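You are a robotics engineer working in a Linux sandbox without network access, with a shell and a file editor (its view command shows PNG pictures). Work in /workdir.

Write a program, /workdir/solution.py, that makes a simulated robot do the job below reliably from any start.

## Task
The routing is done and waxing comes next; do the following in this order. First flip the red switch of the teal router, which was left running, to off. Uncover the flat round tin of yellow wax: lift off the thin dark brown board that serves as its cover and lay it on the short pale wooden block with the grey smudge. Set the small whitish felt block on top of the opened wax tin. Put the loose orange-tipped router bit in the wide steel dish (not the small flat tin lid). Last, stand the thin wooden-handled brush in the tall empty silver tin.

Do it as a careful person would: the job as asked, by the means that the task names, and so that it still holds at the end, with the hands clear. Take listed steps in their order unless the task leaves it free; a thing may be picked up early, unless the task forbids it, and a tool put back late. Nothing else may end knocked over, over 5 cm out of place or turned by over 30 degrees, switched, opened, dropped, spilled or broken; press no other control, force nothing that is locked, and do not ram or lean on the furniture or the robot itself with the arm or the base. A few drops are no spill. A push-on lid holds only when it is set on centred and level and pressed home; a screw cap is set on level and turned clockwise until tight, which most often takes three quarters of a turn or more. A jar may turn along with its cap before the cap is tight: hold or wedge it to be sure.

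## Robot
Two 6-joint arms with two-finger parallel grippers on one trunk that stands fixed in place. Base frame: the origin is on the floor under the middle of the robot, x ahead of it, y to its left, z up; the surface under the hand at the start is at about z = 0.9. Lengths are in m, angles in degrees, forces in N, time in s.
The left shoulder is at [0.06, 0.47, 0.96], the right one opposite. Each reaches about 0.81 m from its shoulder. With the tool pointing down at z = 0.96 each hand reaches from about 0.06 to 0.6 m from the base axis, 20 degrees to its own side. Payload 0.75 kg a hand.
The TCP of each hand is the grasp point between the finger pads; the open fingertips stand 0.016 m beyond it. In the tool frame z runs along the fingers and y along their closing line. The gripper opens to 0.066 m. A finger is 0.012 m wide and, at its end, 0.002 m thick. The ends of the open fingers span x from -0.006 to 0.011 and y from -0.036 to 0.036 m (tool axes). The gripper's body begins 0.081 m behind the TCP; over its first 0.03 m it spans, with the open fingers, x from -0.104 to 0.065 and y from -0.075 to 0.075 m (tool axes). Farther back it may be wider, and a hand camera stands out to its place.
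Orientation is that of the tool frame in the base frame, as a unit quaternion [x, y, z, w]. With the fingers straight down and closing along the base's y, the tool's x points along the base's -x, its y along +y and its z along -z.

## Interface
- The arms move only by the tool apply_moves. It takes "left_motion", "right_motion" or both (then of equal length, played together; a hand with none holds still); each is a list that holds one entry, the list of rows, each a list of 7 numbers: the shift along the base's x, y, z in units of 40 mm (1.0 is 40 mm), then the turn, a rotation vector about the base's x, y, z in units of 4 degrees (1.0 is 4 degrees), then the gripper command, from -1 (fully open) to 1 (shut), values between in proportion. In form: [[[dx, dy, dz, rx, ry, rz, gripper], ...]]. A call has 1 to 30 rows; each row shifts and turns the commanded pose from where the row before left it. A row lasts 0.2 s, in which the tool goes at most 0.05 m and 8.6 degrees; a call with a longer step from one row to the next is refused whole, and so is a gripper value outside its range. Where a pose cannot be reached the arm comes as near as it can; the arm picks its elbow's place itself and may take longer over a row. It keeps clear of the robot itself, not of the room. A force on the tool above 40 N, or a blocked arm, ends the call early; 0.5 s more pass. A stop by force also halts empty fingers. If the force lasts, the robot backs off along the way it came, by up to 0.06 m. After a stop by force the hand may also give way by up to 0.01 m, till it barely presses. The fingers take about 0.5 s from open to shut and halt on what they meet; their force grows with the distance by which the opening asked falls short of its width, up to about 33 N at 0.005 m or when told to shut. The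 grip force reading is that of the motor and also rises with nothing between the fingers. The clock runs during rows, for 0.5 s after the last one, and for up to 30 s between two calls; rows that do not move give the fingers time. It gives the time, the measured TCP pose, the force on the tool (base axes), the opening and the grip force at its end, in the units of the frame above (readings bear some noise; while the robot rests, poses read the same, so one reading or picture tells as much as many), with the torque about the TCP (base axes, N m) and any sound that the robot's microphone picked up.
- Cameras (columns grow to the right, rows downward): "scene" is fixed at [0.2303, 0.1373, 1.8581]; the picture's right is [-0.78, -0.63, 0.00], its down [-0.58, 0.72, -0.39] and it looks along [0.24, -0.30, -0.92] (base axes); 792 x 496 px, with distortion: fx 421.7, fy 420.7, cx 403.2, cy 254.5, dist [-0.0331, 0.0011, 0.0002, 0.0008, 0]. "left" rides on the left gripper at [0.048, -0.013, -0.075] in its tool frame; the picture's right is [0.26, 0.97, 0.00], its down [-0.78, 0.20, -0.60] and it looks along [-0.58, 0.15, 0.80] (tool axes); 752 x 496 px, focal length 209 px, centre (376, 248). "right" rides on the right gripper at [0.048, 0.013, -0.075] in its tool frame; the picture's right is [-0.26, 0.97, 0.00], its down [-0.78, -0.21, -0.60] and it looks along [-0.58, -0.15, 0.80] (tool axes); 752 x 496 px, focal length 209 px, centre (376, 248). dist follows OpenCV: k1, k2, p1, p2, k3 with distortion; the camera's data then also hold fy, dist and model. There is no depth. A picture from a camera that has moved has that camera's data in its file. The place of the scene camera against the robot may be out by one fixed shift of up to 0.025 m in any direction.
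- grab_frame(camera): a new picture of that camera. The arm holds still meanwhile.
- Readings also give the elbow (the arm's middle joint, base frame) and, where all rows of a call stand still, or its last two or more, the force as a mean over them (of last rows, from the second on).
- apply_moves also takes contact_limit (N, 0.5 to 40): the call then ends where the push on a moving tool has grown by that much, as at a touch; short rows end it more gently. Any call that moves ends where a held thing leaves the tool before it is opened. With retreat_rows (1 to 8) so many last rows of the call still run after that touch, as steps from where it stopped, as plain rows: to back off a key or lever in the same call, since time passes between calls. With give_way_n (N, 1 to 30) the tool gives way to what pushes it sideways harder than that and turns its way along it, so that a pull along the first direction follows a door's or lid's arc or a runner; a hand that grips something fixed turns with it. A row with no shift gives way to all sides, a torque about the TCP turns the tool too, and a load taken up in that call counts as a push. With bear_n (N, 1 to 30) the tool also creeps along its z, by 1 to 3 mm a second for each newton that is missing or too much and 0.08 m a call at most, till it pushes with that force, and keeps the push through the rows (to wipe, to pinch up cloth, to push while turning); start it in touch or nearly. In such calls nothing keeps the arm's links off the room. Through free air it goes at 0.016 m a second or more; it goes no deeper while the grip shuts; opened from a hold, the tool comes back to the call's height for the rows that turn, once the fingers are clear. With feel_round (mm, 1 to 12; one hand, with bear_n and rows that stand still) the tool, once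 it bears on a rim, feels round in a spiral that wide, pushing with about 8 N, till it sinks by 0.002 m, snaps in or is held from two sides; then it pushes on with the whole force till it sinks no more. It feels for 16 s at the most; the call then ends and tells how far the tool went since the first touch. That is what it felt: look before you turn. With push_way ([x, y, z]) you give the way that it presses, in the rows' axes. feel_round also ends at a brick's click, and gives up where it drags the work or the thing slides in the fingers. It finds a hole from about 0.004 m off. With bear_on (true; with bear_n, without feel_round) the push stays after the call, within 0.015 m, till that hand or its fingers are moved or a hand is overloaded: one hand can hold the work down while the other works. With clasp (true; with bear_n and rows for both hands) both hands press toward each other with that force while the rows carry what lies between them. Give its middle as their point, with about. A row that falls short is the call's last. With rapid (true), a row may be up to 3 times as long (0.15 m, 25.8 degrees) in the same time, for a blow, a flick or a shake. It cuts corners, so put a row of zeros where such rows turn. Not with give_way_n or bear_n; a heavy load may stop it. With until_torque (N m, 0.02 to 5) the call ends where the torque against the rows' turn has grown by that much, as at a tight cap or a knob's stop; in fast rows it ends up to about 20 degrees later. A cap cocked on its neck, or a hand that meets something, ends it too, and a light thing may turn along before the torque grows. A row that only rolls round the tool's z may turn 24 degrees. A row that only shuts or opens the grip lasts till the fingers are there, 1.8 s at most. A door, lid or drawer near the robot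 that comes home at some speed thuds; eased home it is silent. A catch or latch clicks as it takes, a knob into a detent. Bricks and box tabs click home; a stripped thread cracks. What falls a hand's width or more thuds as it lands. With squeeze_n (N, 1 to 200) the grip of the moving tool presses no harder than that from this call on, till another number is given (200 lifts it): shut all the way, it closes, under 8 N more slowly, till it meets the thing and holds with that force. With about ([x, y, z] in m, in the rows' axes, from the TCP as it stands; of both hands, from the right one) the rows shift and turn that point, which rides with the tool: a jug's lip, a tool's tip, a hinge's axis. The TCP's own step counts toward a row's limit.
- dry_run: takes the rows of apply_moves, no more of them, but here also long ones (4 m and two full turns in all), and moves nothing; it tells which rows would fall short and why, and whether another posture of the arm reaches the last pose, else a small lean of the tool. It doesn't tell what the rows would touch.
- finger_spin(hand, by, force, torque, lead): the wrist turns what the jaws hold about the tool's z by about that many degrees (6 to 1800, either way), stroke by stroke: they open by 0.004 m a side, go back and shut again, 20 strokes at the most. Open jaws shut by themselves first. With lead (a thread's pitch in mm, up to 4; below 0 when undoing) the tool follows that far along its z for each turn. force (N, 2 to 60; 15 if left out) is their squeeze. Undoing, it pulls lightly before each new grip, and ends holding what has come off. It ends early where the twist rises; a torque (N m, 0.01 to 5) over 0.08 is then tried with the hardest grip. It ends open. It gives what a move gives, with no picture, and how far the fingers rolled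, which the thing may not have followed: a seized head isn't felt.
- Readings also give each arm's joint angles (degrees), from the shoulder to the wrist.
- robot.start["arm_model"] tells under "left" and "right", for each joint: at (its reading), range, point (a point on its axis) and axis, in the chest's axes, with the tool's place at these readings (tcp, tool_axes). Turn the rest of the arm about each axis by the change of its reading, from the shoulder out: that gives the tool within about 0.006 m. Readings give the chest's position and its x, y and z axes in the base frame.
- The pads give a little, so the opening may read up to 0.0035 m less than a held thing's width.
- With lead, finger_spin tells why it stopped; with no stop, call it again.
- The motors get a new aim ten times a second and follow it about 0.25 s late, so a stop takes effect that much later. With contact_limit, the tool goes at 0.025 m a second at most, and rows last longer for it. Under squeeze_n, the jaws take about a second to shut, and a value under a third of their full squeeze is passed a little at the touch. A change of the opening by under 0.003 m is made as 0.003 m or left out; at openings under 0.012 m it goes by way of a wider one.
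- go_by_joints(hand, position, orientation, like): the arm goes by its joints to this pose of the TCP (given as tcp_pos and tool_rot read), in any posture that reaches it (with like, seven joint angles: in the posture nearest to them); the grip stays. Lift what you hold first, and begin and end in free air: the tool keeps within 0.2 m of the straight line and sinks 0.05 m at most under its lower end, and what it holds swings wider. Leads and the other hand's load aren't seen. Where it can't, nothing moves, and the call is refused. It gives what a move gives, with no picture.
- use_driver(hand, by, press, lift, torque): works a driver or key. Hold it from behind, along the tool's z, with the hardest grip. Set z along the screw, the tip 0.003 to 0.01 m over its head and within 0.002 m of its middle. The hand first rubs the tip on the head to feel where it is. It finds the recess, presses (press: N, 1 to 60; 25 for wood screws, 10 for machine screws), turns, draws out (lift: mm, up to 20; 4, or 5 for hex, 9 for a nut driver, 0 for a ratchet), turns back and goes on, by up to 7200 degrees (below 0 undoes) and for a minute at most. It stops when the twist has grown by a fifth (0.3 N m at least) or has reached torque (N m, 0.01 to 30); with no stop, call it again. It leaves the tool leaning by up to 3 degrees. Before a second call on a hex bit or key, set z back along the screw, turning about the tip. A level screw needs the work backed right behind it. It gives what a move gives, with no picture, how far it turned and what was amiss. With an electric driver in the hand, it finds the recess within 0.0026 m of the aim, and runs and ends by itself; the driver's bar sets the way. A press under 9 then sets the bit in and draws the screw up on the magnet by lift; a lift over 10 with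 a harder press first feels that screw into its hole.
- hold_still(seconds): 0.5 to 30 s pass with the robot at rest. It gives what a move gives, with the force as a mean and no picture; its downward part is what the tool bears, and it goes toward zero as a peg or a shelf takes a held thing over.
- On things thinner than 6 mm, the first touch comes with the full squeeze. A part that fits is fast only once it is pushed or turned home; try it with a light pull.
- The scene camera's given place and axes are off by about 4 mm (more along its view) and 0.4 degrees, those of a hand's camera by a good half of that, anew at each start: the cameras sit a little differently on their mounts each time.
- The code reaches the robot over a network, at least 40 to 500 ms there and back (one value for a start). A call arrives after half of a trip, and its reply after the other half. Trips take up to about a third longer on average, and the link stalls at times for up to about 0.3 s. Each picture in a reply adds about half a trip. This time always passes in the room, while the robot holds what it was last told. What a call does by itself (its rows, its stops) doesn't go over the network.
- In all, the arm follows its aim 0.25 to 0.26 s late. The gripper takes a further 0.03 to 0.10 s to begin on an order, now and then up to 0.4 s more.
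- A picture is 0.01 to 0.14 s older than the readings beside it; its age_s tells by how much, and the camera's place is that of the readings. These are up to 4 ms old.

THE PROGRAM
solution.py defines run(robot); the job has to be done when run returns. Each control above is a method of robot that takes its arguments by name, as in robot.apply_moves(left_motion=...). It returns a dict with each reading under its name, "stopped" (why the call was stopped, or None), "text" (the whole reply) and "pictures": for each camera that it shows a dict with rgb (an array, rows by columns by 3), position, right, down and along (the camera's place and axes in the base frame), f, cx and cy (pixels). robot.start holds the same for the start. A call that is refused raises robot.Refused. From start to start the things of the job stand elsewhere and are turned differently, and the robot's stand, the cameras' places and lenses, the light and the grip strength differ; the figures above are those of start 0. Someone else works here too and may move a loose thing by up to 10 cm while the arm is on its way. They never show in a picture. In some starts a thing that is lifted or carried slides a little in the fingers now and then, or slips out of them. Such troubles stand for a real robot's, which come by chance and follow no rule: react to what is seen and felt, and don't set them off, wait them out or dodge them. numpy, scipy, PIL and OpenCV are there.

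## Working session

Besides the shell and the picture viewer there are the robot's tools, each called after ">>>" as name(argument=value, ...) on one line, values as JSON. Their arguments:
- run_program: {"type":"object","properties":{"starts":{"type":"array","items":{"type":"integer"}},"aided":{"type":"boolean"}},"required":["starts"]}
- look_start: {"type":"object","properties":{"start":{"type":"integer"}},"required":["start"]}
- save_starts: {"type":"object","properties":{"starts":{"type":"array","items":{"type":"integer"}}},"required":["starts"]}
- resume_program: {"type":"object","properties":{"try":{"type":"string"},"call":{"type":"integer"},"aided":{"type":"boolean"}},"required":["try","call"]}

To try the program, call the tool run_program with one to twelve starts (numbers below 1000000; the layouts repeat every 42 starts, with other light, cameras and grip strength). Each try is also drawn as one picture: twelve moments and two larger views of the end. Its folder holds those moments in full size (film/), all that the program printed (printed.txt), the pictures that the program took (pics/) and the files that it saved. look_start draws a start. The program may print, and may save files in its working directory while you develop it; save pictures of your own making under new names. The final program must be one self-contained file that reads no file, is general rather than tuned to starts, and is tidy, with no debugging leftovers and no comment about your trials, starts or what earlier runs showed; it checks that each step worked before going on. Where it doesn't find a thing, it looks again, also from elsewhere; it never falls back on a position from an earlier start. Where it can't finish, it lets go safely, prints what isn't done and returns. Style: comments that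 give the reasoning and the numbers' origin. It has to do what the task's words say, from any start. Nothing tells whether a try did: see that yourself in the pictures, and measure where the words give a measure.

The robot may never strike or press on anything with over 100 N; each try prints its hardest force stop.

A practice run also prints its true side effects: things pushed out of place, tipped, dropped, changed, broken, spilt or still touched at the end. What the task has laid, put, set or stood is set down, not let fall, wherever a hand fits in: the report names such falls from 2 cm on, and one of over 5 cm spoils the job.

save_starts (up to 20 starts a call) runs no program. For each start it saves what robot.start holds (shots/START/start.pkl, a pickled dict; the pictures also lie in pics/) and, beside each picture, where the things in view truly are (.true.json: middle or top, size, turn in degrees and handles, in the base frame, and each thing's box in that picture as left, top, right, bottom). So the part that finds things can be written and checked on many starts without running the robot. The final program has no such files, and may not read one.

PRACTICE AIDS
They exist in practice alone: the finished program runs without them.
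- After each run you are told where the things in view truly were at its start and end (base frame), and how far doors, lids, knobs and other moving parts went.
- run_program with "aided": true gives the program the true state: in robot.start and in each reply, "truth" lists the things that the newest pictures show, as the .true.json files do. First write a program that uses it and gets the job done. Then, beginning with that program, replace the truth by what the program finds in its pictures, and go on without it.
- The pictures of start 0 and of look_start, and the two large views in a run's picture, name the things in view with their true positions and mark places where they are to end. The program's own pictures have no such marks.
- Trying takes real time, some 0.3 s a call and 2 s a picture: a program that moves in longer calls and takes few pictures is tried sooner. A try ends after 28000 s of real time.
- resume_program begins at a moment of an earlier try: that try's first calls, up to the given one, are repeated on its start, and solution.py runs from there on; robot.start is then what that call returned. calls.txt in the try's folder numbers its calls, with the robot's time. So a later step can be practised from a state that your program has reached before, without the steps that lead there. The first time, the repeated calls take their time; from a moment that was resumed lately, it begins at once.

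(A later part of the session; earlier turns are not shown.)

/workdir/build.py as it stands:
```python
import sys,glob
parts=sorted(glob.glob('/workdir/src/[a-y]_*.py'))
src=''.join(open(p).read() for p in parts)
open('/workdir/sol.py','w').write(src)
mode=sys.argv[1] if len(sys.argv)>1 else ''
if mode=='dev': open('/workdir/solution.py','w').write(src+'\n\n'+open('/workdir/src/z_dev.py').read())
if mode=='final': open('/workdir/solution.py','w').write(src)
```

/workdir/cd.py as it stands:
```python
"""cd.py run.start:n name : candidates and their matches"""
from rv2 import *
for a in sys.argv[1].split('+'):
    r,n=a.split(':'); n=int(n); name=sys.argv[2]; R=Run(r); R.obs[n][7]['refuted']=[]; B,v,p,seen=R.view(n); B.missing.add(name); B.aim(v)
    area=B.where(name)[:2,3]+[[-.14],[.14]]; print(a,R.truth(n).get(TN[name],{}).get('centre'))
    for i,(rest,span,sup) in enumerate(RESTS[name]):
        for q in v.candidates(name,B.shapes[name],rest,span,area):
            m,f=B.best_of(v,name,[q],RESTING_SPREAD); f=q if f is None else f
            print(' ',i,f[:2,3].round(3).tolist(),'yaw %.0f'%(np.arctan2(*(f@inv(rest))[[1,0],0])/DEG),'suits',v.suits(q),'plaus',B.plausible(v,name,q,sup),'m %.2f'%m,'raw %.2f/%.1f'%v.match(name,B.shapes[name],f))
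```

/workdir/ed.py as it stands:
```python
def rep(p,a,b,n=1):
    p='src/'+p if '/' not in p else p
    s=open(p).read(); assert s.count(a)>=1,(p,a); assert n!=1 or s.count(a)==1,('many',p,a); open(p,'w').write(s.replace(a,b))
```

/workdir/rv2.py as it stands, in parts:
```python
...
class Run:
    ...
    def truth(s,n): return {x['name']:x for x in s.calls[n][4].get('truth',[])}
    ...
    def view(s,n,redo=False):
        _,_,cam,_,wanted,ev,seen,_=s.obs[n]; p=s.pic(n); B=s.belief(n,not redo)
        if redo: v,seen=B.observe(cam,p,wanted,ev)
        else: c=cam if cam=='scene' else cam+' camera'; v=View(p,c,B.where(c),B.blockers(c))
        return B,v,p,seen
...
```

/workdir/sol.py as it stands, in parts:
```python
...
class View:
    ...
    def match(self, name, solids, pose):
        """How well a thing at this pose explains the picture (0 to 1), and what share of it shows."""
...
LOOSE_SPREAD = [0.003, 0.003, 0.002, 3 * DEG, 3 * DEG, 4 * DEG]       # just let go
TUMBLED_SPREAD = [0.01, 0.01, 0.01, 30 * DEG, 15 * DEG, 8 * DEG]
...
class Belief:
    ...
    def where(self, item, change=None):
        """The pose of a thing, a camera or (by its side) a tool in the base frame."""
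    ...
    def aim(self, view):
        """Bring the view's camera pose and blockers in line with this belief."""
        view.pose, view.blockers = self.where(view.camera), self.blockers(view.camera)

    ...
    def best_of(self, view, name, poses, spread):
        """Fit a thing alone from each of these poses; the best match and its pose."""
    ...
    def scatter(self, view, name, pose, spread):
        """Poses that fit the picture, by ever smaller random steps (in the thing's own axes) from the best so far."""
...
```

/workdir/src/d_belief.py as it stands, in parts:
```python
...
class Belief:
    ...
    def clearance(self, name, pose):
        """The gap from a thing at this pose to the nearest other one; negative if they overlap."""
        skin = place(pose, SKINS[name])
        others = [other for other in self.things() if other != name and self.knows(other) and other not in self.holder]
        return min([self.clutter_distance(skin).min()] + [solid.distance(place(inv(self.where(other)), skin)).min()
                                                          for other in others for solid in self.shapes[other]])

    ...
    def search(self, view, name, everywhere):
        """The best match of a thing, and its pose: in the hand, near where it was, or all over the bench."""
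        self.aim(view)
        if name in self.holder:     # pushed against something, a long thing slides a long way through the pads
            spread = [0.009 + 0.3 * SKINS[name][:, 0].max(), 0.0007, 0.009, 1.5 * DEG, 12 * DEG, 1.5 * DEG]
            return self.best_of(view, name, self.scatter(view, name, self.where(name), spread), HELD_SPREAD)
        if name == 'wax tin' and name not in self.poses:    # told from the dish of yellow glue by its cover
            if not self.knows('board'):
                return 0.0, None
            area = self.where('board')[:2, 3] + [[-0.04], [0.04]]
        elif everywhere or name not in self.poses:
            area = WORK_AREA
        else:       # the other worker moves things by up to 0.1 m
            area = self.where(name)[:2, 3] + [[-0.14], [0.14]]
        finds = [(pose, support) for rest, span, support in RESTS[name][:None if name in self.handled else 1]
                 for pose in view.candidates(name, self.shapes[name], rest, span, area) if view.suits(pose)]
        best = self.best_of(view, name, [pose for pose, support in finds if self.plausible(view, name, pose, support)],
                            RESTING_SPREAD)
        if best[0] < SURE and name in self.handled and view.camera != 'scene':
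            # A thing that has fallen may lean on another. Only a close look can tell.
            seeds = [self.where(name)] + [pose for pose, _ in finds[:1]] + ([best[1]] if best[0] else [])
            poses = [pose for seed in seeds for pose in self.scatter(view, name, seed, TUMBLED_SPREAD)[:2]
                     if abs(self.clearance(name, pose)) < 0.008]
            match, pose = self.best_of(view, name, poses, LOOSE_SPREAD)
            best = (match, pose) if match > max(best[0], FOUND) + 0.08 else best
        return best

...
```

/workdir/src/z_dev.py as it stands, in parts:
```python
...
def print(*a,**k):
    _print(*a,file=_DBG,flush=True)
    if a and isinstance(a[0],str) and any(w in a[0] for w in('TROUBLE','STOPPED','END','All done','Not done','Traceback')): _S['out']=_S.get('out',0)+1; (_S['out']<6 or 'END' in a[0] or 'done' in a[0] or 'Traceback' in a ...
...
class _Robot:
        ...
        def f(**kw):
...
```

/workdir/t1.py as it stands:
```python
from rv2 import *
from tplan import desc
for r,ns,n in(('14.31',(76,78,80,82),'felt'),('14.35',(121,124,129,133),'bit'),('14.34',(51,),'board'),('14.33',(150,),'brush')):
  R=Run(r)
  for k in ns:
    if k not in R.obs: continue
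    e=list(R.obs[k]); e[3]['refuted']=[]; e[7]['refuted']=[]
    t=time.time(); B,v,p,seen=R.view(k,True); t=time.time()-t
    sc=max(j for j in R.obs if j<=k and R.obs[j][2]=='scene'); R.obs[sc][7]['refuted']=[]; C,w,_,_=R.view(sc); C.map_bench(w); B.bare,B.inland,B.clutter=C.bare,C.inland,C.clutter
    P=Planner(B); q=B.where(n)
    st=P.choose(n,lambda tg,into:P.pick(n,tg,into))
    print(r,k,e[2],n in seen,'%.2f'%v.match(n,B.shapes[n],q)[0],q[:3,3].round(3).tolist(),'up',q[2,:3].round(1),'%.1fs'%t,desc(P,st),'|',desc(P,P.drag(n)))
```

```bash
cd /workdir; export OMP_NUM_THREADS=1; python3 - <<'E'
from ed import rep
rep('d_belief.py','''            # A thing that has fallen may lean on another. Only a close look can tell.
''','''            # A thing that has fallen may lean on another, and the bit may have rolled anywhere. Only a close look can tell.
''')
rep('d_belief.py','''                     if abs(self.clearance(name, pose)) < 0.008]''','''                     if -0.008 < self.clearance(name, pose) < (np.inf if name == 'bit' else 0.008)]''')
E
python3 build.py; python3 t1.py | grep 14.35; python3 cd.py 14.35:121+14.35:127 bit
```

```text
14.35 121 scene True 0.76 [0.497, -0.063, 0.93] up [-0.  0.  1.] 2.6s right  1.3 az   32 tilt  40 dish | right  1.1 az   80 tilt  30 [  -0. -130.    0.]
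14.35 124 right True 0.54 [0.489, -0.048, 0.912] up [-1.  -0.1  0.2] 1.5s right 13.6 az  -20 tilt  52 dish | right  2.6 az   20 tilt  30 [  34. -126.    0.]
14.35 129 right True 0.55 [0.49, -0.047, 0.909] up [-1.   0.3 -0. ] 1.4s NOWHERE | right  3.0 az   40 tilt  30 [  34. -126.    0.]
14.35 133 right False 0.03 [0.497, -0.063, 0.93] up [-0.  0.  1.] 1.3s right  1.3 az   32 tilt  40 dish | right  1.1 az   80 tilt  30 [  -0. -130.    0.]
14.35:121 None
  0 [0.497, -0.063] yaw 1 suits True plaus True m 0.43 raw 0.76/1.0
  0 [0.459, -0.135] yaw -0 suits True plaus True m 0.15 raw 0.27/1.0
  0 [0.41, 0.003] yaw 0 suits True plaus True m 0.15 raw 0.27/1.0
  0 [0.445, -0.095] yaw -1 suits True plaus True m 0.14 raw 0.24/1.0
  1 [0.516, -0.077] yaw 136 suits True plaus False m 0.42 raw 0.42/1.0
  1 [0.438, -0.079] yaw -69 suits True plaus False m 0.23 raw 0.23/1.0
  1 [0.421, -0.013] yaw 112 suits True plaus False m 0.23 raw 0.23/1.0
  1 [0.503, -0.041] yaw -93 suits True plaus False m 0.37 raw 0.37/1.0
  2 [0.501, -0.063] yaw 1 suits True plaus False m 0.30 raw 0.53/1.0
  2 [0.461, -0.135] yaw 1 suits True plaus False m 0.09 raw 0.16/1.0
  2 [0.408, 0.009] yaw -0 suits True plaus False m 0.12 raw 0.22/1.0
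  2 [0.447, -0.095] yaw 0 suits True plaus False m 0.09 raw 0.15/1.0
  3 [0.503, -0.063] yaw 1 suits True plaus True m 0.30 raw 0.53/1.0
  3 [0.464, -0.137] yaw 1 suits True plaus True m 0.07 raw 0.12/0.9
  3 [0.408, 0.01] yaw 0 suits True plaus True m 0.13 raw 0.22/0.9
  3 [0.448, -0.096] yaw 0 suits True plaus True m 0.10 raw 0.17/0.9
  4 [0.517, -0.077] yaw 136 suits True plaus True m 0.42 raw 0.42/1.0
  4 [0.439, -0.079] yaw -68 suits True plaus True m 0.24 raw 0.24/1.0
  4 [0.422, -0.012] yaw 113 suits True plaus True m 0.24 raw 0.24/0.9
  4 [0.505, -0.04] yaw -93 suits True plaus True m 0.37 raw 0.37/1.0
14.35:127 None
  0 [0.497, -0.063] yaw 2 suits True plaus True m 0.42 raw 0.74/1.0
  0 [0.459, -0.135] yaw -0 suits True plaus True m 0.15 raw 0.27/1.0
  0 [0.41, 0.004] yaw 0 suits True plaus True m 0.15 raw 0.26/1.0
  0 [0.445, -0.096] yaw -1 suits True plaus True m 0.14 raw 0.25/1.0
  1 [0.516, -0.078] yaw 135 suits True plaus False m 0.41 raw 0.41/1.0
  1 [0.438, -0.078] yaw -69 suits True plaus False m 0.23 raw 0.23/1.0
  1 [0.421, -0.013] yaw 112 suits True plaus False m 0.23 raw 0.23/1.0
  1 [0.503, -0.041] yaw -94 suits True plaus False m 0.35 raw 0.35/1.0
  2 [0.501, -0.062] yaw 1 suits True plaus False m 0.29 raw 0.52/1.0
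  2 [0.461, -0.135] yaw 1 suits True plaus False m 0.09 raw 0.16/1.0
  2 [0.408, 0.009] yaw -0 suits True plaus False m 0.11 raw 0.20/1.0
  2 [0.447, -0.094] yaw 1 suits True plaus False m 0.07 raw 0.12/1.0
  3 [0.502, -0.062] yaw 1 suits True plaus True m 0.29 raw 0.52/1.0
  3 [0.463, -0.136] yaw 1 suits True plaus True m 0.07 raw 0.13/0.9
  3 [0.408, 0.01] yaw 0 suits True plaus True m 0.12 raw 0.22/0.9
  3 [0.448, -0.094] yaw 1 suits True plaus True m 0.08 raw 0.14/0.9
  4 [0.517, -0.078] yaw 134 suits True plaus True m 0.41 raw 0.41/1.0
  4 [0.439, -0.078] yaw -68 suits True plaus True m 0.25 raw 0.25/1.0
  4 [0.422, -0.012] yaw 112 suits True plaus True m 0.24 raw 0.24/1.0
  4 [0.505, -0.041] yaw -93 suits True plaus True m 0.35 raw 0.35/1.0
```

```bash
cd /workdir; python3 build.py dev; grep -n "_INJECT=" solution.py | cut -c1-80
```

```text
1794:_INJECT=True; _RNG=np.random.default_rng(); _DROP={}
```

>>> run_program(starts=[31,34,35,37,38,39], aided=true)

```text
start 31: the program ran to its end; ended at 323 s after 169 calls; force stops 0; side effects: none; picture: runs/015_start31/film.png
truly, at the start (base frame, m): router switch middle [0.504, 0.0, 1.04], turned to 24.0 degrees (shut -24.0, open 24.0); walnut scrap middle [0.46, 0.19, 0.936], turned -90.0 degrees; maple offcut middle [0.633, 0.281, 0.91], turned 129.0 degrees; hard felt block middle [0.474, 0.047, 0.91], turned -35.0 degrees; open wax tin middle [0.46, 0.19, 0.915], turned -90.0 degrees; widest router bit middle [0.559, -0.143, 0.93], turned 6.0 degrees; steel parts dish middle [0.438, -0.291, 0.921], turned 143.0 degrees; glue brush middle [0.352, 0.063, 0.904], turned -115.0 degrees; brush tin middle [0.654, -0.169, 0.942], turned 59.0 degrees; blue-banded battery middle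 [0.55, 0.0, 1.099], turned -90.0 degrees; plunge router middle [0.55, 0.0, 1.005], turned -90.0 degrees; router base middle [0.549, -0.001, 0.912], slid to -0.0 (shut 0.0, open 0.014)
truly, at the end (base frame, m): router switch middle [0.504, 0.0, 1.03], turned to -24.0 degrees (shut -24.0, open 24.0); walnut scrap middle [0.632, 0.283, 0.926], turned -51.0 degrees; maple offcut middle [0.633, 0.281, 0.91], turned 129.0 degrees; hard felt block middle [0.456, 0.187, 0.94], turned -33.0 degrees; open wax tin middle [0.46, 0.19, 0.915], turned -90.0 degrees; widest router bit middle [0.445, -0.289, 0.923], turned 88.0 degrees; steel parts dish middle [0.438, -0.291, 0.921], turned 143.0 degrees; glue brush middle [0.675, -0.171, 0.978], turned -3.0 degrees; brush tin middle [0.654, -0.169, 0.942], turned 59.0 degrees; glue-specked bar clamp middle [0.366, 0.636, 0.917], turned -95.0 degrees; glue-specked bar clamp trigger middle [0.379, 0.592, 0.917], turned to -0.0 degrees (shut 0.0, open 20.0); glue-specked bar clamp release lever middle [0.388, 0.629, 0.917], turned to -0.0 degrees (shut 0.0, open 10.0); steel rule middle [0.46, 0.657, 0.921], turned -148.0 degrees; glue-specked bar clamp bar middle [0.5, 0.646, 0.917], slid to 0.1159 (shut 0.0, open 0.198)
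truly, parts that move: router switch turns from -24 (shut) to 24 (open) degrees: 24 at the start, -24 to 24 on the way, -24 at the end; router base slides from 0 (shut) to 14 (open) mm: -0 at the start, -0 to 2 on the way, -0 at the end; glue-specked bar clamp trigger turns from 0 (shut) to 20 (open) degrees: -0 at the start, -0 to -0 on the way, -0 at the end; glue-specked bar clamp release lever turns from 0 (shut) to 10 (open) degrees: -0 at the start, -0 to -0 on the way, -0 at the end; glue-specked bar clamp bar slides from 0 (shut) to 198 (open) mm: 115.9 at the start, 115.9 to 115.9 on the way, 115.9 at the end; router bit turns from 0 (shut) to 360 (open) degrees: 159453 at the start, 159453 to 190557 on the way, 190557 at the end
   STOPPED 40 stopped (injected): the held thing left the tool board
   STOPPED 55 stopped (injected): the held thing left the tool felt
   STOPPED 69 stopped (injected): the held thing left the tool bit
   STOPPED 109 stopped (injected): the held thing left the tool brush
All done.
END sim 317 real 491 cpu 58

start 34: the program ran to its end; ended at 365 s after 182 calls; force stops 0; side effects: scrap was dropped, not set down; picture: runs/015_start34/film.png
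truly, at the start (base frame, m): router switch middle [0.504, 0.1, 1.04], turned to 24.0 degrees (shut -24.0, open 24.0); walnut scrap middle [0.46, 0.29, 0.936], turned -90.0 degrees; maple offcut middle [0.72, 0.418, 0.91], turned -68.0 degrees; hard felt block middle [0.555, 0.227, 0.91], turned 172.0 degrees; open wax tin middle [0.46, 0.29, 0.915], turned -90.0 degrees; widest router bit middle [0.527, -0.064, 0.93], turned -138.0 degrees; steel parts dish middle [0.44, -0.198, 0.921], turned 141.0 degrees; glue brush middle [0.352, 0.104, 0.904], turned -76.0 degrees; brush tin middle [0.666, -0.181, 0.942], turned -4.0 degrees; glue-specked bar clamp middle [0.366, 0.736, 0.917], turned -95.0 degrees; glue-specked bar clamp trigger middle [0.379, 0.692, 0.917], turned to -0.0 degrees (shut 0.0, open 20.0); glue-specked bar clamp release lever middle [0.388, 0.729, 0.917], turned to -0.0 degrees (shut 0.0, open 10.0); steel rule middle [0.46, 0.757, 0.921], turned -148.0 degrees; glue-specked bar clamp bar middle [0.5, 0.746, 0.917], slid to 0.1159 (shut 0.0, open 0.198); wax tin lid middle [0.609, -0.375, 0.904], turned -90.0 degrees
truly, at the end (base frame, m): router switch middle [0.504, 0.1, 1.03], turned to -24.0 degrees (shut -24.0, open 24.0); walnut scrap middle [0.692, 0.448, 0.926], turned -6.0 degrees; maple offcut middle [0.72, 0.418, 0.91], turned -68.0 degrees; hard felt block middle [0.388, 0.272, 0.94], turned -72.0 degrees; open wax tin middle [0.389, 0.272, 0.915], turned -87.0 degrees; widest router bit middle [0.461, -0.2, 0.923], turned -60.0 degrees; steel parts dish middle [0.44, -0.198, 0.921], turned 141.0 degrees; glue brush middle [0.677, -0.164, 0.979], turned 58.0 degrees; brush tin middle [0.666, -0.181, 0.942], turned -4.0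 degrees; glue-specked bar clamp trigger middle [0.379, 0.692, 0.917], turned to -0.0 degrees (shut 0.0, open 20.0); glue-specked bar clamp middle [0.366, 0.736, 0.917], turned -95.0 degrees; glue-specked bar clamp release lever middle [0.388, 0.729, 0.917], turned to -0.0 degrees (shut 0.0, open 10.0); steel rule middle [0.46, 0.757, 0.921], turned -148.0 degrees; glue-specked bar clamp bar middle [0.5, 0.746, 0.917], slid to 0.1159 (shut 0.0, open 0.198)
truly, parts that move: router switch turns from -24 (shut) to 24 (open) degrees: 24 at the start, -24 to 24 on the way, -24 at the end; glue-specked bar clamp trigger turns from 0 (shut) to 20 (open) degrees: -0 at the start, -0 to -0 on the way, -0 at the end; glue-specked bar clamp release lever turns from 0 (shut) to 10 (open) degrees: -0 at the start, -0 to -0 on the way, -0 at the end; glue-specked bar clamp bar slides from 0 (shut) to 198 (open) mm: 115.9 at the start, 115.9 to 115.9 on the way, 115.9 at the end; router base slides from 0 (shut) to 14 (open) mm: -0 at the start, -0 to -0 on the way, -0 at the end; router bit turns from 0 (shut) to 360 (open) degrees: 203688 at the start, 203688 to 254880 on the way, 254880 at the end
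   STOPPED 48 stopped (injected): the held thing left the tool board
   STOPPED 64 stopped (injected): the held thing left the tool felt
   STOPPED 102 stopped (injected): the held thing left the tool bit
   STOPPED 147 stopped (injected): the held thing left the tool brush
All done.
END sim 359 real 545 cpu 57

start 35: the program ran to its end; ended at 397 s after 207 calls; force stops 0; side effects: none; picture: runs/015_start35/film.png
truly, at the start (base frame, m): router switch middle [0.504, 0.0, 1.04], turned to 24.0 degrees (shut -24.0, open 24.0); walnut scrap middle [0.46, 0.19, 0.936], turned -90.0 degrees; maple offcut middle [0.631, 0.259, 0.91], turned 74.0 degrees; hard felt block middle [0.482, 0.06, 0.91], turned -172.0 degrees; open wax tin middle [0.46, 0.19, 0.915], turned -90.0 degrees; widest router bit middle [0.559, -0.131, 0.93], turned -9.0 degrees; steel parts dish middle [0.389, -0.275, 0.921], turned -89.0 degrees; glue brush middle [0.437, -0.063, 0.904], turned -70.0 degrees; brush tin middle [0.594, -0.294, 0.942], turned -152.0 degrees; blue-banded battery middle [0.55, 0.0, 1.099], turned -90.0 degrees; plunge router middle [0.55, 0.0, 1.005], turned -90.0 degrees; router base middle [0.549, -0.001, 0.912], slid to -0.0 (shut 0.0, open 0.014)
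truly, at the end (base frame, m): router switch middle [0.504, 0.0, 1.03], turned to -24.0 degrees (shut -24.0, open 24.0); walnut scrap middle [0.634, 0.254, 0.926], turned -1.0 degrees; maple offcut middle [0.632, 0.254, 0.91], turned 75.0 degrees; hard felt block middle [0.457, 0.189, 0.94], turned 172.0 degrees; open wax tin middle [0.461, 0.189, 0.915], turned -90.0 degrees; widest router bit middle [0.388, -0.28, 0.923], turned -1.0 degrees; steel parts dish middle [0.389, -0.275, 0.921], turned -89.0 degrees; glue brush middle [0.603, -0.303, 0.982], turned -47.0 degrees; brush tin middle [0.588, -0.29, 0.942], turned -151.0 degrees; glue-specked bar clamp middle [0.366, 0.636, 0.917], turned -95.0 degrees; glue-specked bar clamp trigger middle [0.379, 0.592, 0.917], turned to -0.0 degrees (shut 0.0, open 20.0); glue-specked bar clamp release lever middle [0.388, 0.629, 0.917], turned to -0.0 degrees (shut 0.0, open 10.0); steel rule middle [0.46, 0.657, 0.921], turned -148.0 degrees; glue-specked bar clamp bar middle [0.5, 0.646, 0.917], slid to 0.1159 (shut 0.0, open 0.198)
truly, parts that move: router switch turns from -24 (shut) to 24 (open) degrees: 24 at the start, -24 to 24 on the way, -24 at the end; router base slides from 0 (shut) to 14 (open) mm: -0 at the start, -0 to 1.8 on the way, -0 at the end; glue-specked bar clamp trigger turns from 0 (shut) to 20 (open) degrees: -0 at the start, -0 to -0 on the way, -0 at the end; glue-specked bar clamp release lever turns from 0 (shut) to 10 (open) degrees: -0 at the start, -0 to -0 on the way, -0 at the end; glue-specked bar clamp bar slides from 0 (shut) to 198 (open) mm: 115.9 at the start, 115.9 to 115.9 on the way, 115.9 at the end; router bit turns from 0 (shut) to 360 (open) degrees: 159220 at the start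, 159220 to 186299 on the way, 186299 at the end
   STOPPED 35 stopped (injected): the held thing left the tool board
   STOPPED 69 stopped (injected): the held thing left the tool felt
   STOPPED 104 stopped (injected): the held thing left the tool bit
   STOPPED 145 stopped (injected): the held thing left the tool brush
All done.
END sim 391 real 608 cpu 69

start 37: the program ran to its end; ended at 245 s after 119 calls; force stops 0; side effects: scrap was dropped, not set down; picture: runs/015_start37/film.png
truly, at the start (base frame, m): router switch middle [0.504, 0.0, 1.04], turned to 24.0 degrees (shut -24.0, open 24.0); walnut scrap middle [0.46, 0.19, 0.936], turned -90.0 degrees; maple offcut middle [0.634, 0.225, 0.91], turned -30.0 degrees; hard felt block middle [0.47, 0.079, 0.91], turned 169.0 degrees; open wax tin middle [0.46, 0.19, 0.915], turned -90.0 degrees; widest router bit middle [0.511, -0.127, 0.93], turned -96.0 degrees; steel parts dish middle [0.44, -0.341, 0.921], turned -110.0 degrees; glue brush middle [0.337, 0.033, 0.904], turned -118.0 degrees; brush tin middle [0.718, -0.154, 0.942], turned 74.0 degrees; blue-banded battery middle [0.55, 0.0, 1.099], turned -90.0 degrees; plunge router middle [0.55, 0.0, 1.005], turned -90.0 degrees; router base middle [0.549, -0.001, 0.912], slid to -0.0 (shut 0.0, open 0.014)
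truly, at the end (base frame, m): router switch middle [0.504, 0.0, 1.03], turned to -24.0 degrees (shut -24.0, open 24.0); walnut scrap middle [0.628, 0.228, 0.926], turned -30.0 degrees; maple offcut middle [0.634, 0.225, 0.91], turned -30.0 degrees; hard felt block middle [0.458, 0.192, 0.94], turned -57.0 degrees; open wax tin middle [0.458, 0.192, 0.915], turned -91.0 degrees; widest router bit middle [0.448, -0.397, 0.936], turned -77.0 degrees; steel parts dish middle [0.44, -0.341, 0.921], turned -110.0 degrees; glue brush middle [0.337, 0.033, 0.904], turned -118.0 degrees; brush tin middle [0.718, -0.154, 0.942], turned 74.0 degrees
truly, parts that move: router switch turns from -24 (shut) to 24 (open) degrees: 24 at the start, -24 to 24 on the way, -24 at the end; router base slides from 0 (shut) to 14 (open) mm: -0 at the start, -0 to -0 on the way, -0 at the end; glue-specked bar clamp trigger turns from 0 (shut) to 20 (open) degrees: -0 at the start, -0 to -0 on the way, -0 at the end; glue-specked bar clamp release lever turns from 0 (shut) to 10 (open) degrees: -0 at the start, -0 to -0 on the way, -0 at the end; glue-specked bar clamp bar slides from 0 (shut) to 198 (open) mm: 115.9 at the start, 115.9 to 115.9 on the way, 115.9 at the end; router bit turns from 0 (shut) to 360 (open) degrees: 163045 at the start, 163045 to 193750 on the way, 193750 at the end
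   STOPPED 39 stopped (injected): the held thing left the tool board
   STOPPED 57 stopped (injected): the held thing left the tool felt
 67 TROUBLE the fingertips did not get on to the felt
   STOPPED 110 stopped (injected): the held thing left the tool bit
113 TROUBLE no hand can get at the bit
Not done: move the bit to the dish, move the brush to the tall tin, check the board, check the felt, check the bit, check the brush
END sim 230 real 381 cpu 59

start 38: the program ran to its end; ended at 682 s after 294 calls; force stops 0; side effects: none; picture: runs/015_start38/film.png
truly, at the start (base frame, m): router switch middle [0.554, 0.05, 1.04], turned to 24.0 degrees (shut -24.0, open 24.0); walnut scrap middle [0.51, 0.24, 0.936], turned -90.0 degrees; maple offcut middle [0.654, 0.318, 0.91], turned 123.0 degrees; hard felt block middle [0.499, 0.028, 0.91], turned -111.0 degrees; open wax tin middle [0.51, 0.24, 0.915], turned -90.0 degrees; widest router bit middle [0.497, -0.07, 0.93], turned -22.0 degrees; steel parts dish middle [0.478, -0.287, 0.921], turned -177.0 degrees; glue brush middle [0.383, -0.094, 0.904], turned 63.0 degrees; brush tin middle [0.671, -0.223, 0.942], turned 150.0 degrees; glue-specked bar clamp middle [0.416, 0.686, 0.917], turned -95.0 degrees; glue-specked bar clamp trigger middle [0.429, 0.642, 0.917], turned to -0.0 degrees (shut 0.0, open 20.0); glue-specked bar clamp release lever middle [0.438, 0.679, 0.917], turned to -0.0 degrees (shut 0.0, open 10.0); steel rule middle [0.51, 0.707, 0.921], turned -148.0 degrees; glue-specked bar clamp bar middle [0.55, 0.696, 0.917], slid to 0.1159 (shut 0.0, open 0.198); blue-banded battery middle [0.6, 0.05, 1.099], turned -90.0 degrees; plunge router middle [0.6, 0.05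, 1.005], turned -90.0 degrees
truly, at the end (base frame, m): router switch middle [0.554, 0.05, 1.03], turned to -24.0 degrees (shut -24.0, open 24.0); walnut scrap middle [0.654, 0.318, 0.926], turned -40.0 degrees; maple offcut middle [0.654, 0.318, 0.91], turned 123.0 degrees; hard felt block middle [0.511, 0.243, 0.94], turned 13.0 degrees; open wax tin middle [0.51, 0.244, 0.915], turned -90.0 degrees; widest router bit middle [0.465, -0.292, 0.923], turned 11.0 degrees; steel parts dish middle [0.478, -0.287, 0.921], turned -177.0 degrees; glue brush middle [0.676, -0.204, 0.982], turned 71.0 degrees; brush tin middle [0.671, -0.224, 0.942], turned 150.0 degrees
truly, parts that move: router switch turns from -24 (shut) to 24 (open) degrees: 24 at the start, -24 to 24 on the way, -24 at the end; glue-specked bar clamp trigger turns from 0 (shut) to 20 (open) degrees: -0 at the start, -0 to -0 on the way, -0 at the end; glue-specked bar clamp release lever turns from 0 (shut) to 10 (open) degrees: -0 at the start, -0 to -0 on the way, -0 at the end; glue-specked bar clamp bar slides from 0 (shut) to 198 (open) mm: 115.9 at the start, 115.9 to 115.9 on the way, 115.9 at the end; router base slides from 0 (shut) to 14 (open) mm: -0 at the start, -0 to 0.2 on the way, -0 at the end; router bit turns from 0 (shut) to 360 (open) degrees: 162513 at the start, 162513 to 188894 on the way, 188894 at the end
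   STOPPED 35 stopped (injected): the held thing left the tool board
   STOPPED 90 stopped (injected): the held thing left the tool felt
   STOPPED 131 stopped (injected): the held thing left the tool bit
   STOPPED 171 stopped (injected): the held thing left the tool brush
186 TROUBLE the fingers missed the brush
All done.
END sim 673 real 951 cpu 157

start 39: the program ran to its end; ended at 470 s after 199 calls; force stops 0; side effects: none; picture: runs/015_start39/film.png
truly, at the start (base frame, m): router switch middle [0.504, 0.05, 1.04], turned to 24.0 degrees (shut -24.0, open 24.0); walnut scrap middle [0.46, 0.24, 0.936], turned -90.0 degrees; maple offcut middle [0.583, 0.227, 0.91], turned 86.0 degrees; hard felt block middle [0.463, 0.049, 0.91], turned -75.0 degrees; open wax tin middle [0.46, 0.24, 0.915], turned -90.0 degrees; widest router bit middle [0.477, -0.041, 0.93], turned -69.0 degrees; steel parts dish middle [0.436, -0.239, 0.921], turned 34.0 degrees; glue brush middle [0.321, -0.017, 0.904], turned -77.0 degrees; brush tin middle [0.679, -0.127, 0.942], turned -120.0 degrees; blue-banded battery middle [0.55, 0.05, 1.099], turned -90.0 degrees; plunge router middle [0.55, 0.05, 1.005], turned -90.0 degrees; router base middle [0.549, 0.049, 0.912], slid to -0.0 (shut 0.0, open 0.014); wax tin lid middle [0.609, -0.425, 0.904], turned -90.0 degrees
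truly, at the end (base frame, m): router switch middle [0.504, 0.05, 1.03], turned to -24.0 degrees (shut -24.0, open 24.0); walnut scrap middle [0.605, 0.249, 0.926], turned -66.0 degrees; maple offcut middle [0.587, 0.229, 0.91], turned 85.0 degrees; hard felt block middle [0.462, 0.241, 0.94], turned 129.0 degrees; open wax tin middle [0.46, 0.24, 0.915], turned -90.0 degrees; widest router bit middle [0.441, -0.239, 0.923], turned 123.0 degrees; steel parts dish middle [0.436, -0.239, 0.921], turned 34.0 degrees; glue brush middle [0.68, -0.128, 0.99], turned -123.0 degrees; brush tin middle [0.679, -0.127, 0.942], turned -120.0 degrees
truly, parts that move: router switch turns from -24 (shut) to 24 (open) degrees: 24 at the start, -24 to 24 on the way, -24 at the end; router base slides from 0 (shut) to 14 (open) mm: -0 at the start, -0 to 2 on the way, -0 at the end; glue-specked bar clamp trigger turns from 0 (shut) to 20 (open) degrees: -0 at the start, -0 to -0 on the way, -0 at the end; glue-specked bar clamp release lever turns from 0 (shut) to 10 (open) degrees: -0 at the start, -0 to -0 on the way, -0 at the end; glue-specked bar clamp bar slides from 0 (shut) to 198 (open) mm: 115.9 at the start, 115.9 to 115.9 on the way, 115.9 at the end; router bit turns from 0 (shut) to 360 (open) degrees: 168366 at the start, 168366 to 211510 on the way, 211510 at the end
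   STOPPED 37 stopped (injected): the held thing left the tool board
   STOPPED 83 stopped (injected): the held thing left the tool felt
   STOPPED 119 stopped (injected): the held thing left the tool bit
   STOPPED 160 stopped (injected): the held thing left the tool brush
All done.
END sim 459 real 667 cpu 66
```

```bash
cd /workdir; export OMP_NUM_THREADS=1; ./dd 15.37 55 125 "bit felt"; python3 rv2.py 15.37:66,109,112,116 2>&1 | tail -1; python3 -c "
from rv2 import *
R=Run('15.37'); print([(k,R.obs[k][2]) for k in R.obs if k>60]); print(R.truth(max(R.obs)).get('widest router bit'))"
```

```text
 55 reach x1 miss 1.0 [-0.1 0.8 -0. ]
 56 t115 look left 0.2s felt 0.81/0.9 mv4 e[-5 4 -1]
 56 leave left cost 0.0 az -55 tilt 31 q [ 28 6 111 22 38 139] into wax tin leg [ 0 0 62] 0.0s
 60 t127 look scene 1.5s felt 0.70/0.9 mv122 e[ -4 7 -14]
 60 pick felt left cost 7.5 az -37 tilt 18 q [ 40 27 80 -1 55 154] into wax tin leg [ 0 0 62] 2.5s
 60 pick felt left cost 7.6 az -37 tilt 18 q [ 40 27 80 -1 55 154] into bench leg [ 0 0 62] 2.7s
 60 drag left cost 4.9 az -60 tilt 15 q [37 29 74 7 63 64] into None leg [ -65 -113 0] 0.4s
 62 t139 look left 1.7s felt 0.52/0.8 mv2 e[ -3 6 -14]
 62 drag left cost 4.9 az -60 tilt 15 q [37 29 74 7 63 64] into None leg [-92 -92 0] 0.3s
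 63 shut 0.0
 65 reach x2 miss 1.9 [ 1.2 -1.2 0.7]
 66 t145 look left 1.7s felt 0.33/0.7 mv2 e[ -3 6 -14]
 67 reach x1 miss 20.0 [ 0.9 -0.1 18. ]
 67 TROUBLE the fingertips did not get on to the felt
 68 reach x1 miss 20.7 [ -3. 0.2 -18.8]
 71 t157 look scene 1.6s felt 0.72/1.0 mv33 e[-7 2 15]
 71 pick felt left cost 1.4 az -76 tilt 8 q [ 38 33 64 5 77 140] into wax tin leg [ 0 0 62] 0.2s
 73 t164 look left 1.8s felt 0.58/1.0 mv6 e[-6 5 15]
 73 pick felt left cost 1.6 az -73 tilt 8 q [ 37 32 65 5 76 143] into wax tin leg [ 0 0 62] 0.2s
 75 reach x2 miss 2.7 [0.3 0.3 2.6]
 76 t169 look left 1.7s felt 0.53/1.0 mv0 e[-6 5 15]
 78 reach x2 miss 1.6 [ 0.2 -1.1 0.6]
 79 shut 43.8
 80 reach x1 miss 1.4 [ 0.4 -0.1 1.1]
 81 reach x1 miss 1.1 [-0.7 -0.5 -0.2]
 82 t179 look left 0.5s felt 0.86/0.9 mv41 e[-5 5 -1]
 82 leave left cost 0.0 az -55 tilt 37 q [ 27 4 112 31 34 130] into wax tin leg [ 0 0 62] 0.0s
 84 t182 look left 0.2s felt 0.85/0.9 mv1 e[-5 4 -1]
 84 leave left cost 0.2 az -57 tilt 36 q [ 27 5 112 31 35 128] into wax tin leg [ 0 0 62] 0.0s
 86 t184 look left 0.2s felt 0.85/0.9 mv2 e[-5 4 -1]
 86 leave left cost 0.2 az -57 tilt 37 q [ 26 5 112 33 35 126] into wax tin leg [ 0 0 62] 0.0s
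 86 reach x0 miss 2.7 [-0.9 -1.1 0.4] F
 87 reach x1 miss 1.6 [-1.1 -0.1 0.7]
 88 t187 look left 0.2s felt 0.83/0.9 mv1 e[-5 4 -1]
 89 reach x1 miss 1.6 [ 1. -0.2 0.8]
 91 reach x1 miss 0.8 [-0.3 0.1 0.5]
 92 t192 look left 0.2s felt 0.78/1.0 mv2 e[-5 4 -3]
 94 t197 look scene 0.8s bit 0.47/1.0 mv1 e[-2 1 0]
 94 pick bit right cost 1.1 az 17 tilt 48 q [ 44 20 96 -47 27 62] into dish leg [ 0 0 62] 0.4s
 96 t203 look right 0.2s bit 0.72/1.0 mv4 e[-2 3 0]
 96 pick bit right cost 1.4 az 15 tilt 48 q [ 45 21 94 -49 30 66] into dish leg [ 0 0 62] 0.2s
 99 reach x2 miss 2.1 [1.2 0.7 0.9]
100 t208 look right 0.1s bit 0.75/1.0 mv2 e[-1 4 0]
103 reach x3 miss 1.2 [ 0.1 -0.7 0.3]
104 shut 16.3
105 reach x1 miss 1.1 [-0.1 0.4 -0.9]
106 reach x1 miss 1.3 [ 0.1 0.9 -0. ]
107 t217 look right 0.4s bit 0.51/0.7 mv7 e[ 5 4 -4]
107 leave right cost 1.6 az 123 tilt 30 q [ 4 23 88 26 85 55] into dish leg [ 0 0 62] 0.0s
109 t222 look right 0.4s bit 0.50/0.8 mv3 e[ 3 5 -4]
109 leave right cost 1.7 az 123 tilt 21 q [ 8 20 90 19 81 61] into dish leg [ 0 0 62] 0.0s
113 t230 look scene 1.5s bit 0.61/0.8 mv111 e[ 3 -3 -15] felt 0.71/1.0 mv2 e[-4 8 -1]
113 pick bit NOWHERE 0.4s
113 pick bit NOWHERE 0.4s
113 drag NOWHERE 0.0s
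113 TROUBLE no hand can get at the bit
114 t230 look scene 1.4s bit 0.60/0.8 mv0 e[ 3 -3 -15] felt 0.71/1.0 mv1 e[-4 8 -1]
114 pick bit NOWHERE 0.4s
114 pick bit NOWHERE 0.4s
114 drag NOWHERE 0.0s
114 TROUBLE no hand can get at the bit
115 t230 look scene 1.5s bit 0.60/0.8 mv0 e[ 3 -3 -15] felt 0.71/1.0 mv1 e[-4 8 -1]
115 pick bit NOWHERE 0.4s
115 pick bit NOWHERE 0.4s
115 drag NOWHERE 0.0s
115 TROUBLE no hand can get at the bit
116 t230 look scene 1.5s bit 0.60/0.8 mv0 e[ 3 -3 -15] felt 0.70/1.0 mv1 e[-4 8 -1]
116 pick bit NOWHERE 0.4s
116 pick bit NOWHERE 0.4s
116 drag NOWHERE 0.0s
116 TROUBLE no hand can get at the bit
117 t230 look scene 1.4s bit 0.60/0.8 mv0 e[ 3 -3 -15] felt 0.70/1.0 mv1 e[-4 8 -1]
117 pick bit NOWHERE 0.4s
117 pick bit NOWHERE 0.4s
117 drag NOWHERE 0.0s
117 TROUBLE no hand can get at the bit
118 t230 look scene 1.4s bit 0.61/0.8 mv0 e[ 3 -3 -15] felt 0.70/1.0 mv0 e[-4 8 -1]
118 pick bit NOWHERE 0.4s
118 pick bit NOWHERE 0.3s
118 drag NOWHERE 0.0s
118 TROUBLE no hand can get at the bit
119 t230 look scene 1.5s bit 0.60/0.8 mv0 e[ 3 -3 -15] felt 0.70/1.0 mv0 e[-4 8 -1]
119 pick bit NOWHERE 0.4s
119 pick bit NOWHERE 0.4s
119 drag NOWHERE 0.0s
119 TROUBLE no hand can get at the bit
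KeyError: 112
[(62, 'left'), (66, 'left'), (71, 'scene'), (73, 'left'), (76, 'left'), (82, 'left'), (84, 'left'), (86, 'left'), (88, 'left'), (92, 'left'), (94, 'scene'), (96, 'right'), (100, 'right'), (107, 'right'), (109, 'right'), (113, 'scene'), (114, 'scene'), (115, 'scene'), (116, 'scene'), (117, 'scene'), (118, 'scene'), (119, 'scene')]
{'name': 'widest router bit', 'centre': [0.448, -0.397, 0.936], 'size': [0.018, 0.018, 0.06], 'yaw': -77.0, 'tilt': 119, 'foot_top_z': [0.912, 0.961]}
```

```bash
cd /workdir; export OMP_NUM_THREADS=1; python3 rv2.py 15.37:62,66,71,109,113,119 crop felt && cp v/a.png v/b.png && python3 rv2.py 15.37:109,113,119 crop dish && python3 -c "
import cv2,numpy as np
cv2.imwrite('v/a.png',np.vstack([cv2.imread('v/b.png')[:400],cv2.imread('v/a.png')]))"
```

```text
(no output)
```

View /workdir/v/a.png

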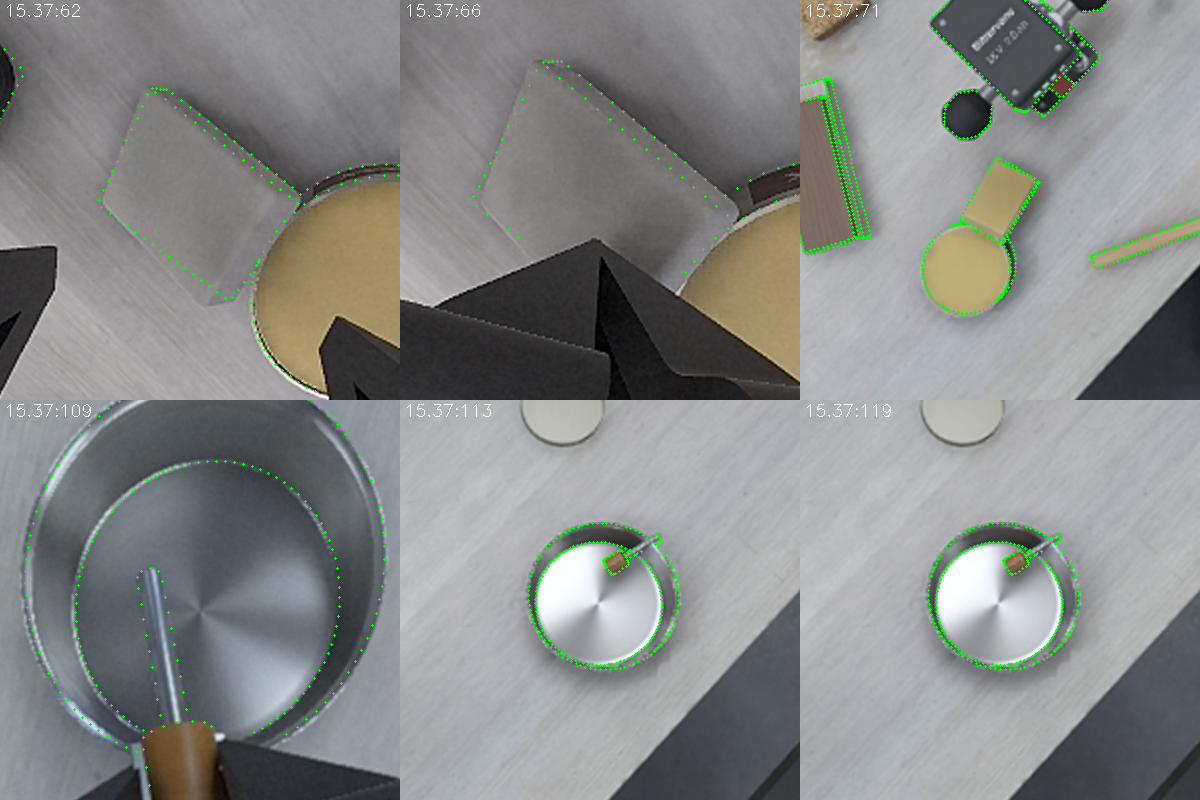

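```bash
cd /workdir; export OMP_NUM_THREADS=1; cat > t6.py <<'E'
from rv2 import *
R=Run('15.37')
for k in (62,66,73,76):
    print(k,R.truth(k).get('hard felt block'))
    C,w,_,_=R.view(k); C.aim(w); print('  now',np.round(w.match('felt',C.shapes['felt'],C.where('felt')),2))
    for s in range(4):
        ps=C.scatter(w,'felt',C.where('felt'),TUMBLED_SPREAD); m,f=C.best_of(w,'felt',ps,LOOSE_SPREAD); print('   ',round(m,2),f[:3,3].round(3).tolist(),f[2,:3],[float(round(C.clearance('felt',x),3)) for x in ps])
E
python3 t6.py; ./dd 15.38 165 294 brush | grep -v reach | cut -c1-130 | head -70
```

```text
62 {'name': 'hard felt block', 'centre': [0.485, 0.121, 0.924], 'size': [0.065, 0.045, 0.02], 'yaw': -74.0, 'tilt': 29, 'foot_top_z': [0.9, 0.949]}
  now [0.52 0.85]
    0.58 [0.48, 0.126, 0.921] [-0.45 -0.    0.89] [-0.001, -0.002, -0.004, -0.004]
    0.59 [0.48, 0.126, 0.921] [-0.46 -0.01  0.89] [0.003, 0.004, -0.002, -0.001]
    0.58 [0.48, 0.126, 0.921] [-0.45 -0.    0.89] [-0.003, -0.004, -0.001, -0.001]
    0.58 [0.48, 0.126, 0.921] [-0.46  0.    0.89] [0.002, -0.001, -0.001, -0.002]
66 {'name': 'hard felt block', 'centre': [0.485, 0.121, 0.924], 'size': [0.065, 0.045, 0.02], 'yaw': -74.0, 'tilt': 29, 'foot_top_z': [0.9, 0.949]}
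  now [0.33 0.66]
    0.39 [0.48, 0.128, 0.919] [-0.25 -0.01  0.97] [-0.004, -0.005, -0.003, -0.006]
    0.38 [0.481, 0.128, 0.919] [-0.25 -0.08  0.96] [-0.005, -0.004, -0.005, -0.005]
    0.37 [0.481, 0.128, 0.92] [-0.26 -0.12  0.96] [-0.005, -0.005, -0.004, -0.004]
    0.4 [0.48, 0.128, 0.921] [-0.3  -0.11  0.95] [-0.004, -0.006, -0.005, -0.005]
73 {'name': 'hard felt block', 'centre': [0.481, 0.124, 0.925], 'size': [0.065, 0.045, 0.02], 'yaw': -72.0, 'tilt': 29, 'foot_top_z': [0.9, 0.949]}
  now [0.58 1.  ]
    0.0 [0.476, 0.13, 0.922] [-0.28  0.05  0.96] [-0.005, -0.005, -0.005, -0.006]
    0.0 [0.476, 0.13, 0.922] [-0.3   0.    0.95] [-0.005, -0.005, -0.005, -0.005]
    0.0 [0.476, 0.13, 0.921] [-0.29 -0.02  0.96] [-0.004, -0.005, -0.005, -0.006]
    0.0 [0.476, 0.13, 0.922] [-0.31  0.02  0.95] [-0.004, -0.005, -0.004, -0.004]
76 {'name': 'hard felt block', 'centre': [0.481, 0.124, 0.925], 'size': [0.065, 0.045, 0.02], 'yaw': -72.0, 'tilt': 29, 'foot_top_z': [0.9, 0.949]}
  now [0.53 1.  ]
    0.0 [0.476, 0.13, 0.92] [-0.21 -0.    0.98] [-0.005, -0.005, -0.005, -0.004]
    0.0 [0.476, 0.129, 0.923] [-0.39 -0.01  0.92] [-0.005, -0.005, -0.005, -0.005]
    0.0 [0.476, 0.13, 0.922] [-0.36  0.03  0.93] [-0.005, -0.004, -0.005, -0.004]
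    0.0 [0.476, 0.129, 0.918] [-0.13 -0.07  0.99] [-0.004, -0.004, -0.005, -0.004]
165 t340 look right 0.1s brush 0.83/1.0 mv1 e[3 1 0]
167 shut 12.9
170 t348 look right 0.1s brush 0.72/0.4 mv3 e[ 2 1 -1]
170 leave right cost 0.9 az 54 tilt 81 q [ 10 37 77 102 44 66] into tall tin leg [ 4 5 106] 0.0s
174 t361 look scene 2.8s brush 0.60/0.6 mv115 e[ -8 -48 -25]
174 pick brush NOWHERE 3.0s
174 pick brush right cost 7.2 az 50 tilt 24 q [ 27 35 70 11 54 -28] into bench leg [ 0 0 62] 0.7s
176 t373 look right 1.5s brush 0.79/0.7 mv45 e[ -7 -11 -25]
176 pick brush right cost 11.4 az 52 tilt 8 q [ 29 36 65 3 72 -24] into tall tin leg [-4 -5 62] 2.4s
176 pick brush right cost 6.2 az 52 tilt 16 q [ 29 36 65 7 64 -26] into bench leg [ -8 -11 60] 0.4s
178 t379 look right 0.2s brush 0.76/0.7 mv8 e[ -6 -18 -25]
178 pick brush right cost 12.7 az 53 tilt 16 q [ 28 36 66 7 64 -27] into tall tin leg [ 0 0 62] 2.6s
178 pick brush right cost 5.8 az 53 tilt 16 q [ 28 36 66 7 64 -27] into bench leg [ 0 0 62] 0.4s
182 t387 look right 0.1s brush 0.71/0.7 mv4 e[ -5 -15 -25]
186 shut 3.0
186 TROUBLE the fingers missed the brush
190 t402 look scene 3.0s brush 0.67/0.5 mv58 e[-11 -50 -28]
190 pick brush NOWHERE 3.4s
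190 pick brush right cost 8.4 az 57 tilt 16 q [ 29 41 57 8 68 -31] into bench leg [ -7 -12 60] 1.0s
192 t414 look right 2.6s brush 0.90/0.6 mv95 e[-22 -22 7]
192 pick brush right cost 9.2 az -2 tilt 42 q [ 43 18 98 -45 41 3] into tall tin leg [ 0 0 62] 2.2s
192 pick brush right cost 3.9 az -46 tilt 55 q [ 50 40 69 -55 84 3] into bench leg [ 0 0 62] 0.1s
194 t423 look right 1.6s brush 0.78/0.5 mv103 e[ 20 -31 -28]
194 pick brush right cost 18.7 az 93 tilt 22 q [ 20 40 61 22 74 146] into tall tin leg [ 1 -19 58] 3.3s
194 pick brush right cost 9.2 az 51 tilt 24 q [ 27 36 67 12 55 -29] into bench leg [-13 -16 58] 0.8s
196 t432 look right 2.3s brush 0.68/0.7 mv122 e[ -8 -10 10]
196 pick brush right cost 9.1 az -21 tilt 61 q [ 51 30 90 -71 62 -5] into tall tin leg [ 0 0 62] 0.6s
196 pick brush right cost 6.6 az -21 tilt 61 q [ 51 30 90 -71 62 -5] into bench leg [ 0 0 62] 0.3s
199 t445 look right 2.4s brush 0.45/0.9 mv12 e[ -9 -13 10]
199 pick brush right cost 6.0 az -23 tilt 58 q [ 50 30 87 -66 63 -4] into tall tin leg [ 0 0 62] 0.4s
199 pick brush right cost 4.5 az -32 tilt 61 q [ 52 36 80 -65 73 -5] into bench leg [ 0 0 62] 0.2s
203 t453 look right 2.2s brush 0.48/0.9 mv8 e[-12 -9 10]
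206 shut 0.0
206 TROUBLE the fingers missed the brush
210 t469 look scene 2.7s brush 0.66/0.5 mv127 e[-11 -49 -28]
210 pick brush NOWHERE 3.0s
210 pick brush right cost 8.4 az 57 tilt 8 q [ 29 41 56 4 76 -29] into bench leg [-4 -6 62] 0.9s
212 t481 look right 2.5s brush 0.85/0.6 mv52 e[-32 -27 -15]
212 pick brush right cost 15.3 az 97 tilt 23 q [ 20 21 88 24 68 -41] into tall tin leg [ 0 0 62] 2.7s
212 pick brush right cost 11.4 az 75 tilt 26 q [ 26 38 64 22 62 -22] into bench leg [ 0 0 62] 1.2s
214 t490 look right 1.5s brush 0.80/0.6 mv70 e[ 0 14 -28]
214 pick brush right cost 11.5 az -39 tilt 15 q [ 38 39 61 -15 78 -9] into tall tin leg [-36 30 30] 2.2s
214 pick brush right cost 6.1 az 29 tilt 24 q [34 38 64 -3 54 7] into bench leg [ 0 0 62] 0.3s
216 t497 look right 1.5s brush 0.86/0.5 mv62 e[ 2 -33 -28]
216 pick brush NOWHERE 3.2s
216 pick brush right cost 8.3 az 57 tilt 16 q [ 28 39 60 8 67 -31] into bench leg [ -8 -12 60] 0.7s
218 t505 look right 2.5s brush 0.79/0.7 mv46 e[-13 -10 -15]
218 pick brush right cost 13.6 az 33 tilt 29 q [ 31 21 91 1 39 -18] into tall tin leg [ 0 0 62] 2.9s
218 pick brush right cost 8.1 az 62 tilt 21 q [ 28 36 65 13 61 -19] into bench leg [ 0 0 62] 0.5s
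220 t513 look right 2.5s brush 0.60/1.0 mv135 e[10 11 0]
220 pick brush NOWHERE 0.4s
220 pick brush right cost 15.0 az 95 tilt 52 q [11 27 86 56 71 6] into bench leg [ 0 0 62] 1.1s
220 TROUBLE the brush does not keep still
222 t522 look scene 2.8s brush 0.50/1.0 mv1 e[10 10 0]
222 pick brush NOWHERE 0.4s
222 pick brush right cost 13.5 az 104 tilt 52 q [11 32 77 53 81 -9] into bench leg [ 0 0 62] 1.0s
224 t531 look right 0.2s brush 0.62/1.0 mv8 e[ 6 5 -1]
224 pick brush NOWHERE 0.5s
224 pick brush right cost 11.2 az 105 tilt 52 q [ 10 32 77 52 82 -10] into bench leg [ 0 0 62] 0.6s
227 t536 look right 0.2s brush 0.69/0.8 mv1 e[ 6 4 -1]
229 shut 0.0
229 TROUBLE the fingers missed the brush
233 t547 look scene 2.7s brush 0.64/1.0 mv95 e[ 6 -1 -3]
233 pick brush right cost 5.4 az 10 tilt 24 q [ 32 41 58 -10 59 26] into tall tin leg [-48 -8 24] 0.5s
233 pick brush right cost 3.8 az -1 tilt 16 q [ 33 43 53 -9 71 -144] into bench leg [-14 0 60] 0.2s
235 t556 look right 2.3s brush 0.59/0.7 mv6 e[10 4 -3]
235 pick brush right cost 4.2 az 10 tilt 24 q [ 32 43 54 -10 60 25] into tall tin leg [-20 -4 58] 0.1s
235 pick brush right cost 3.6 az 10 tilt 24 q [ 32 43 54 -10 60 25] into bench leg [-20 -4 58] 0.1s
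238 t562 look right 2.3s brush 0.58/0.7 mv1 e[10 3 -3]
240 shut 7.6
```

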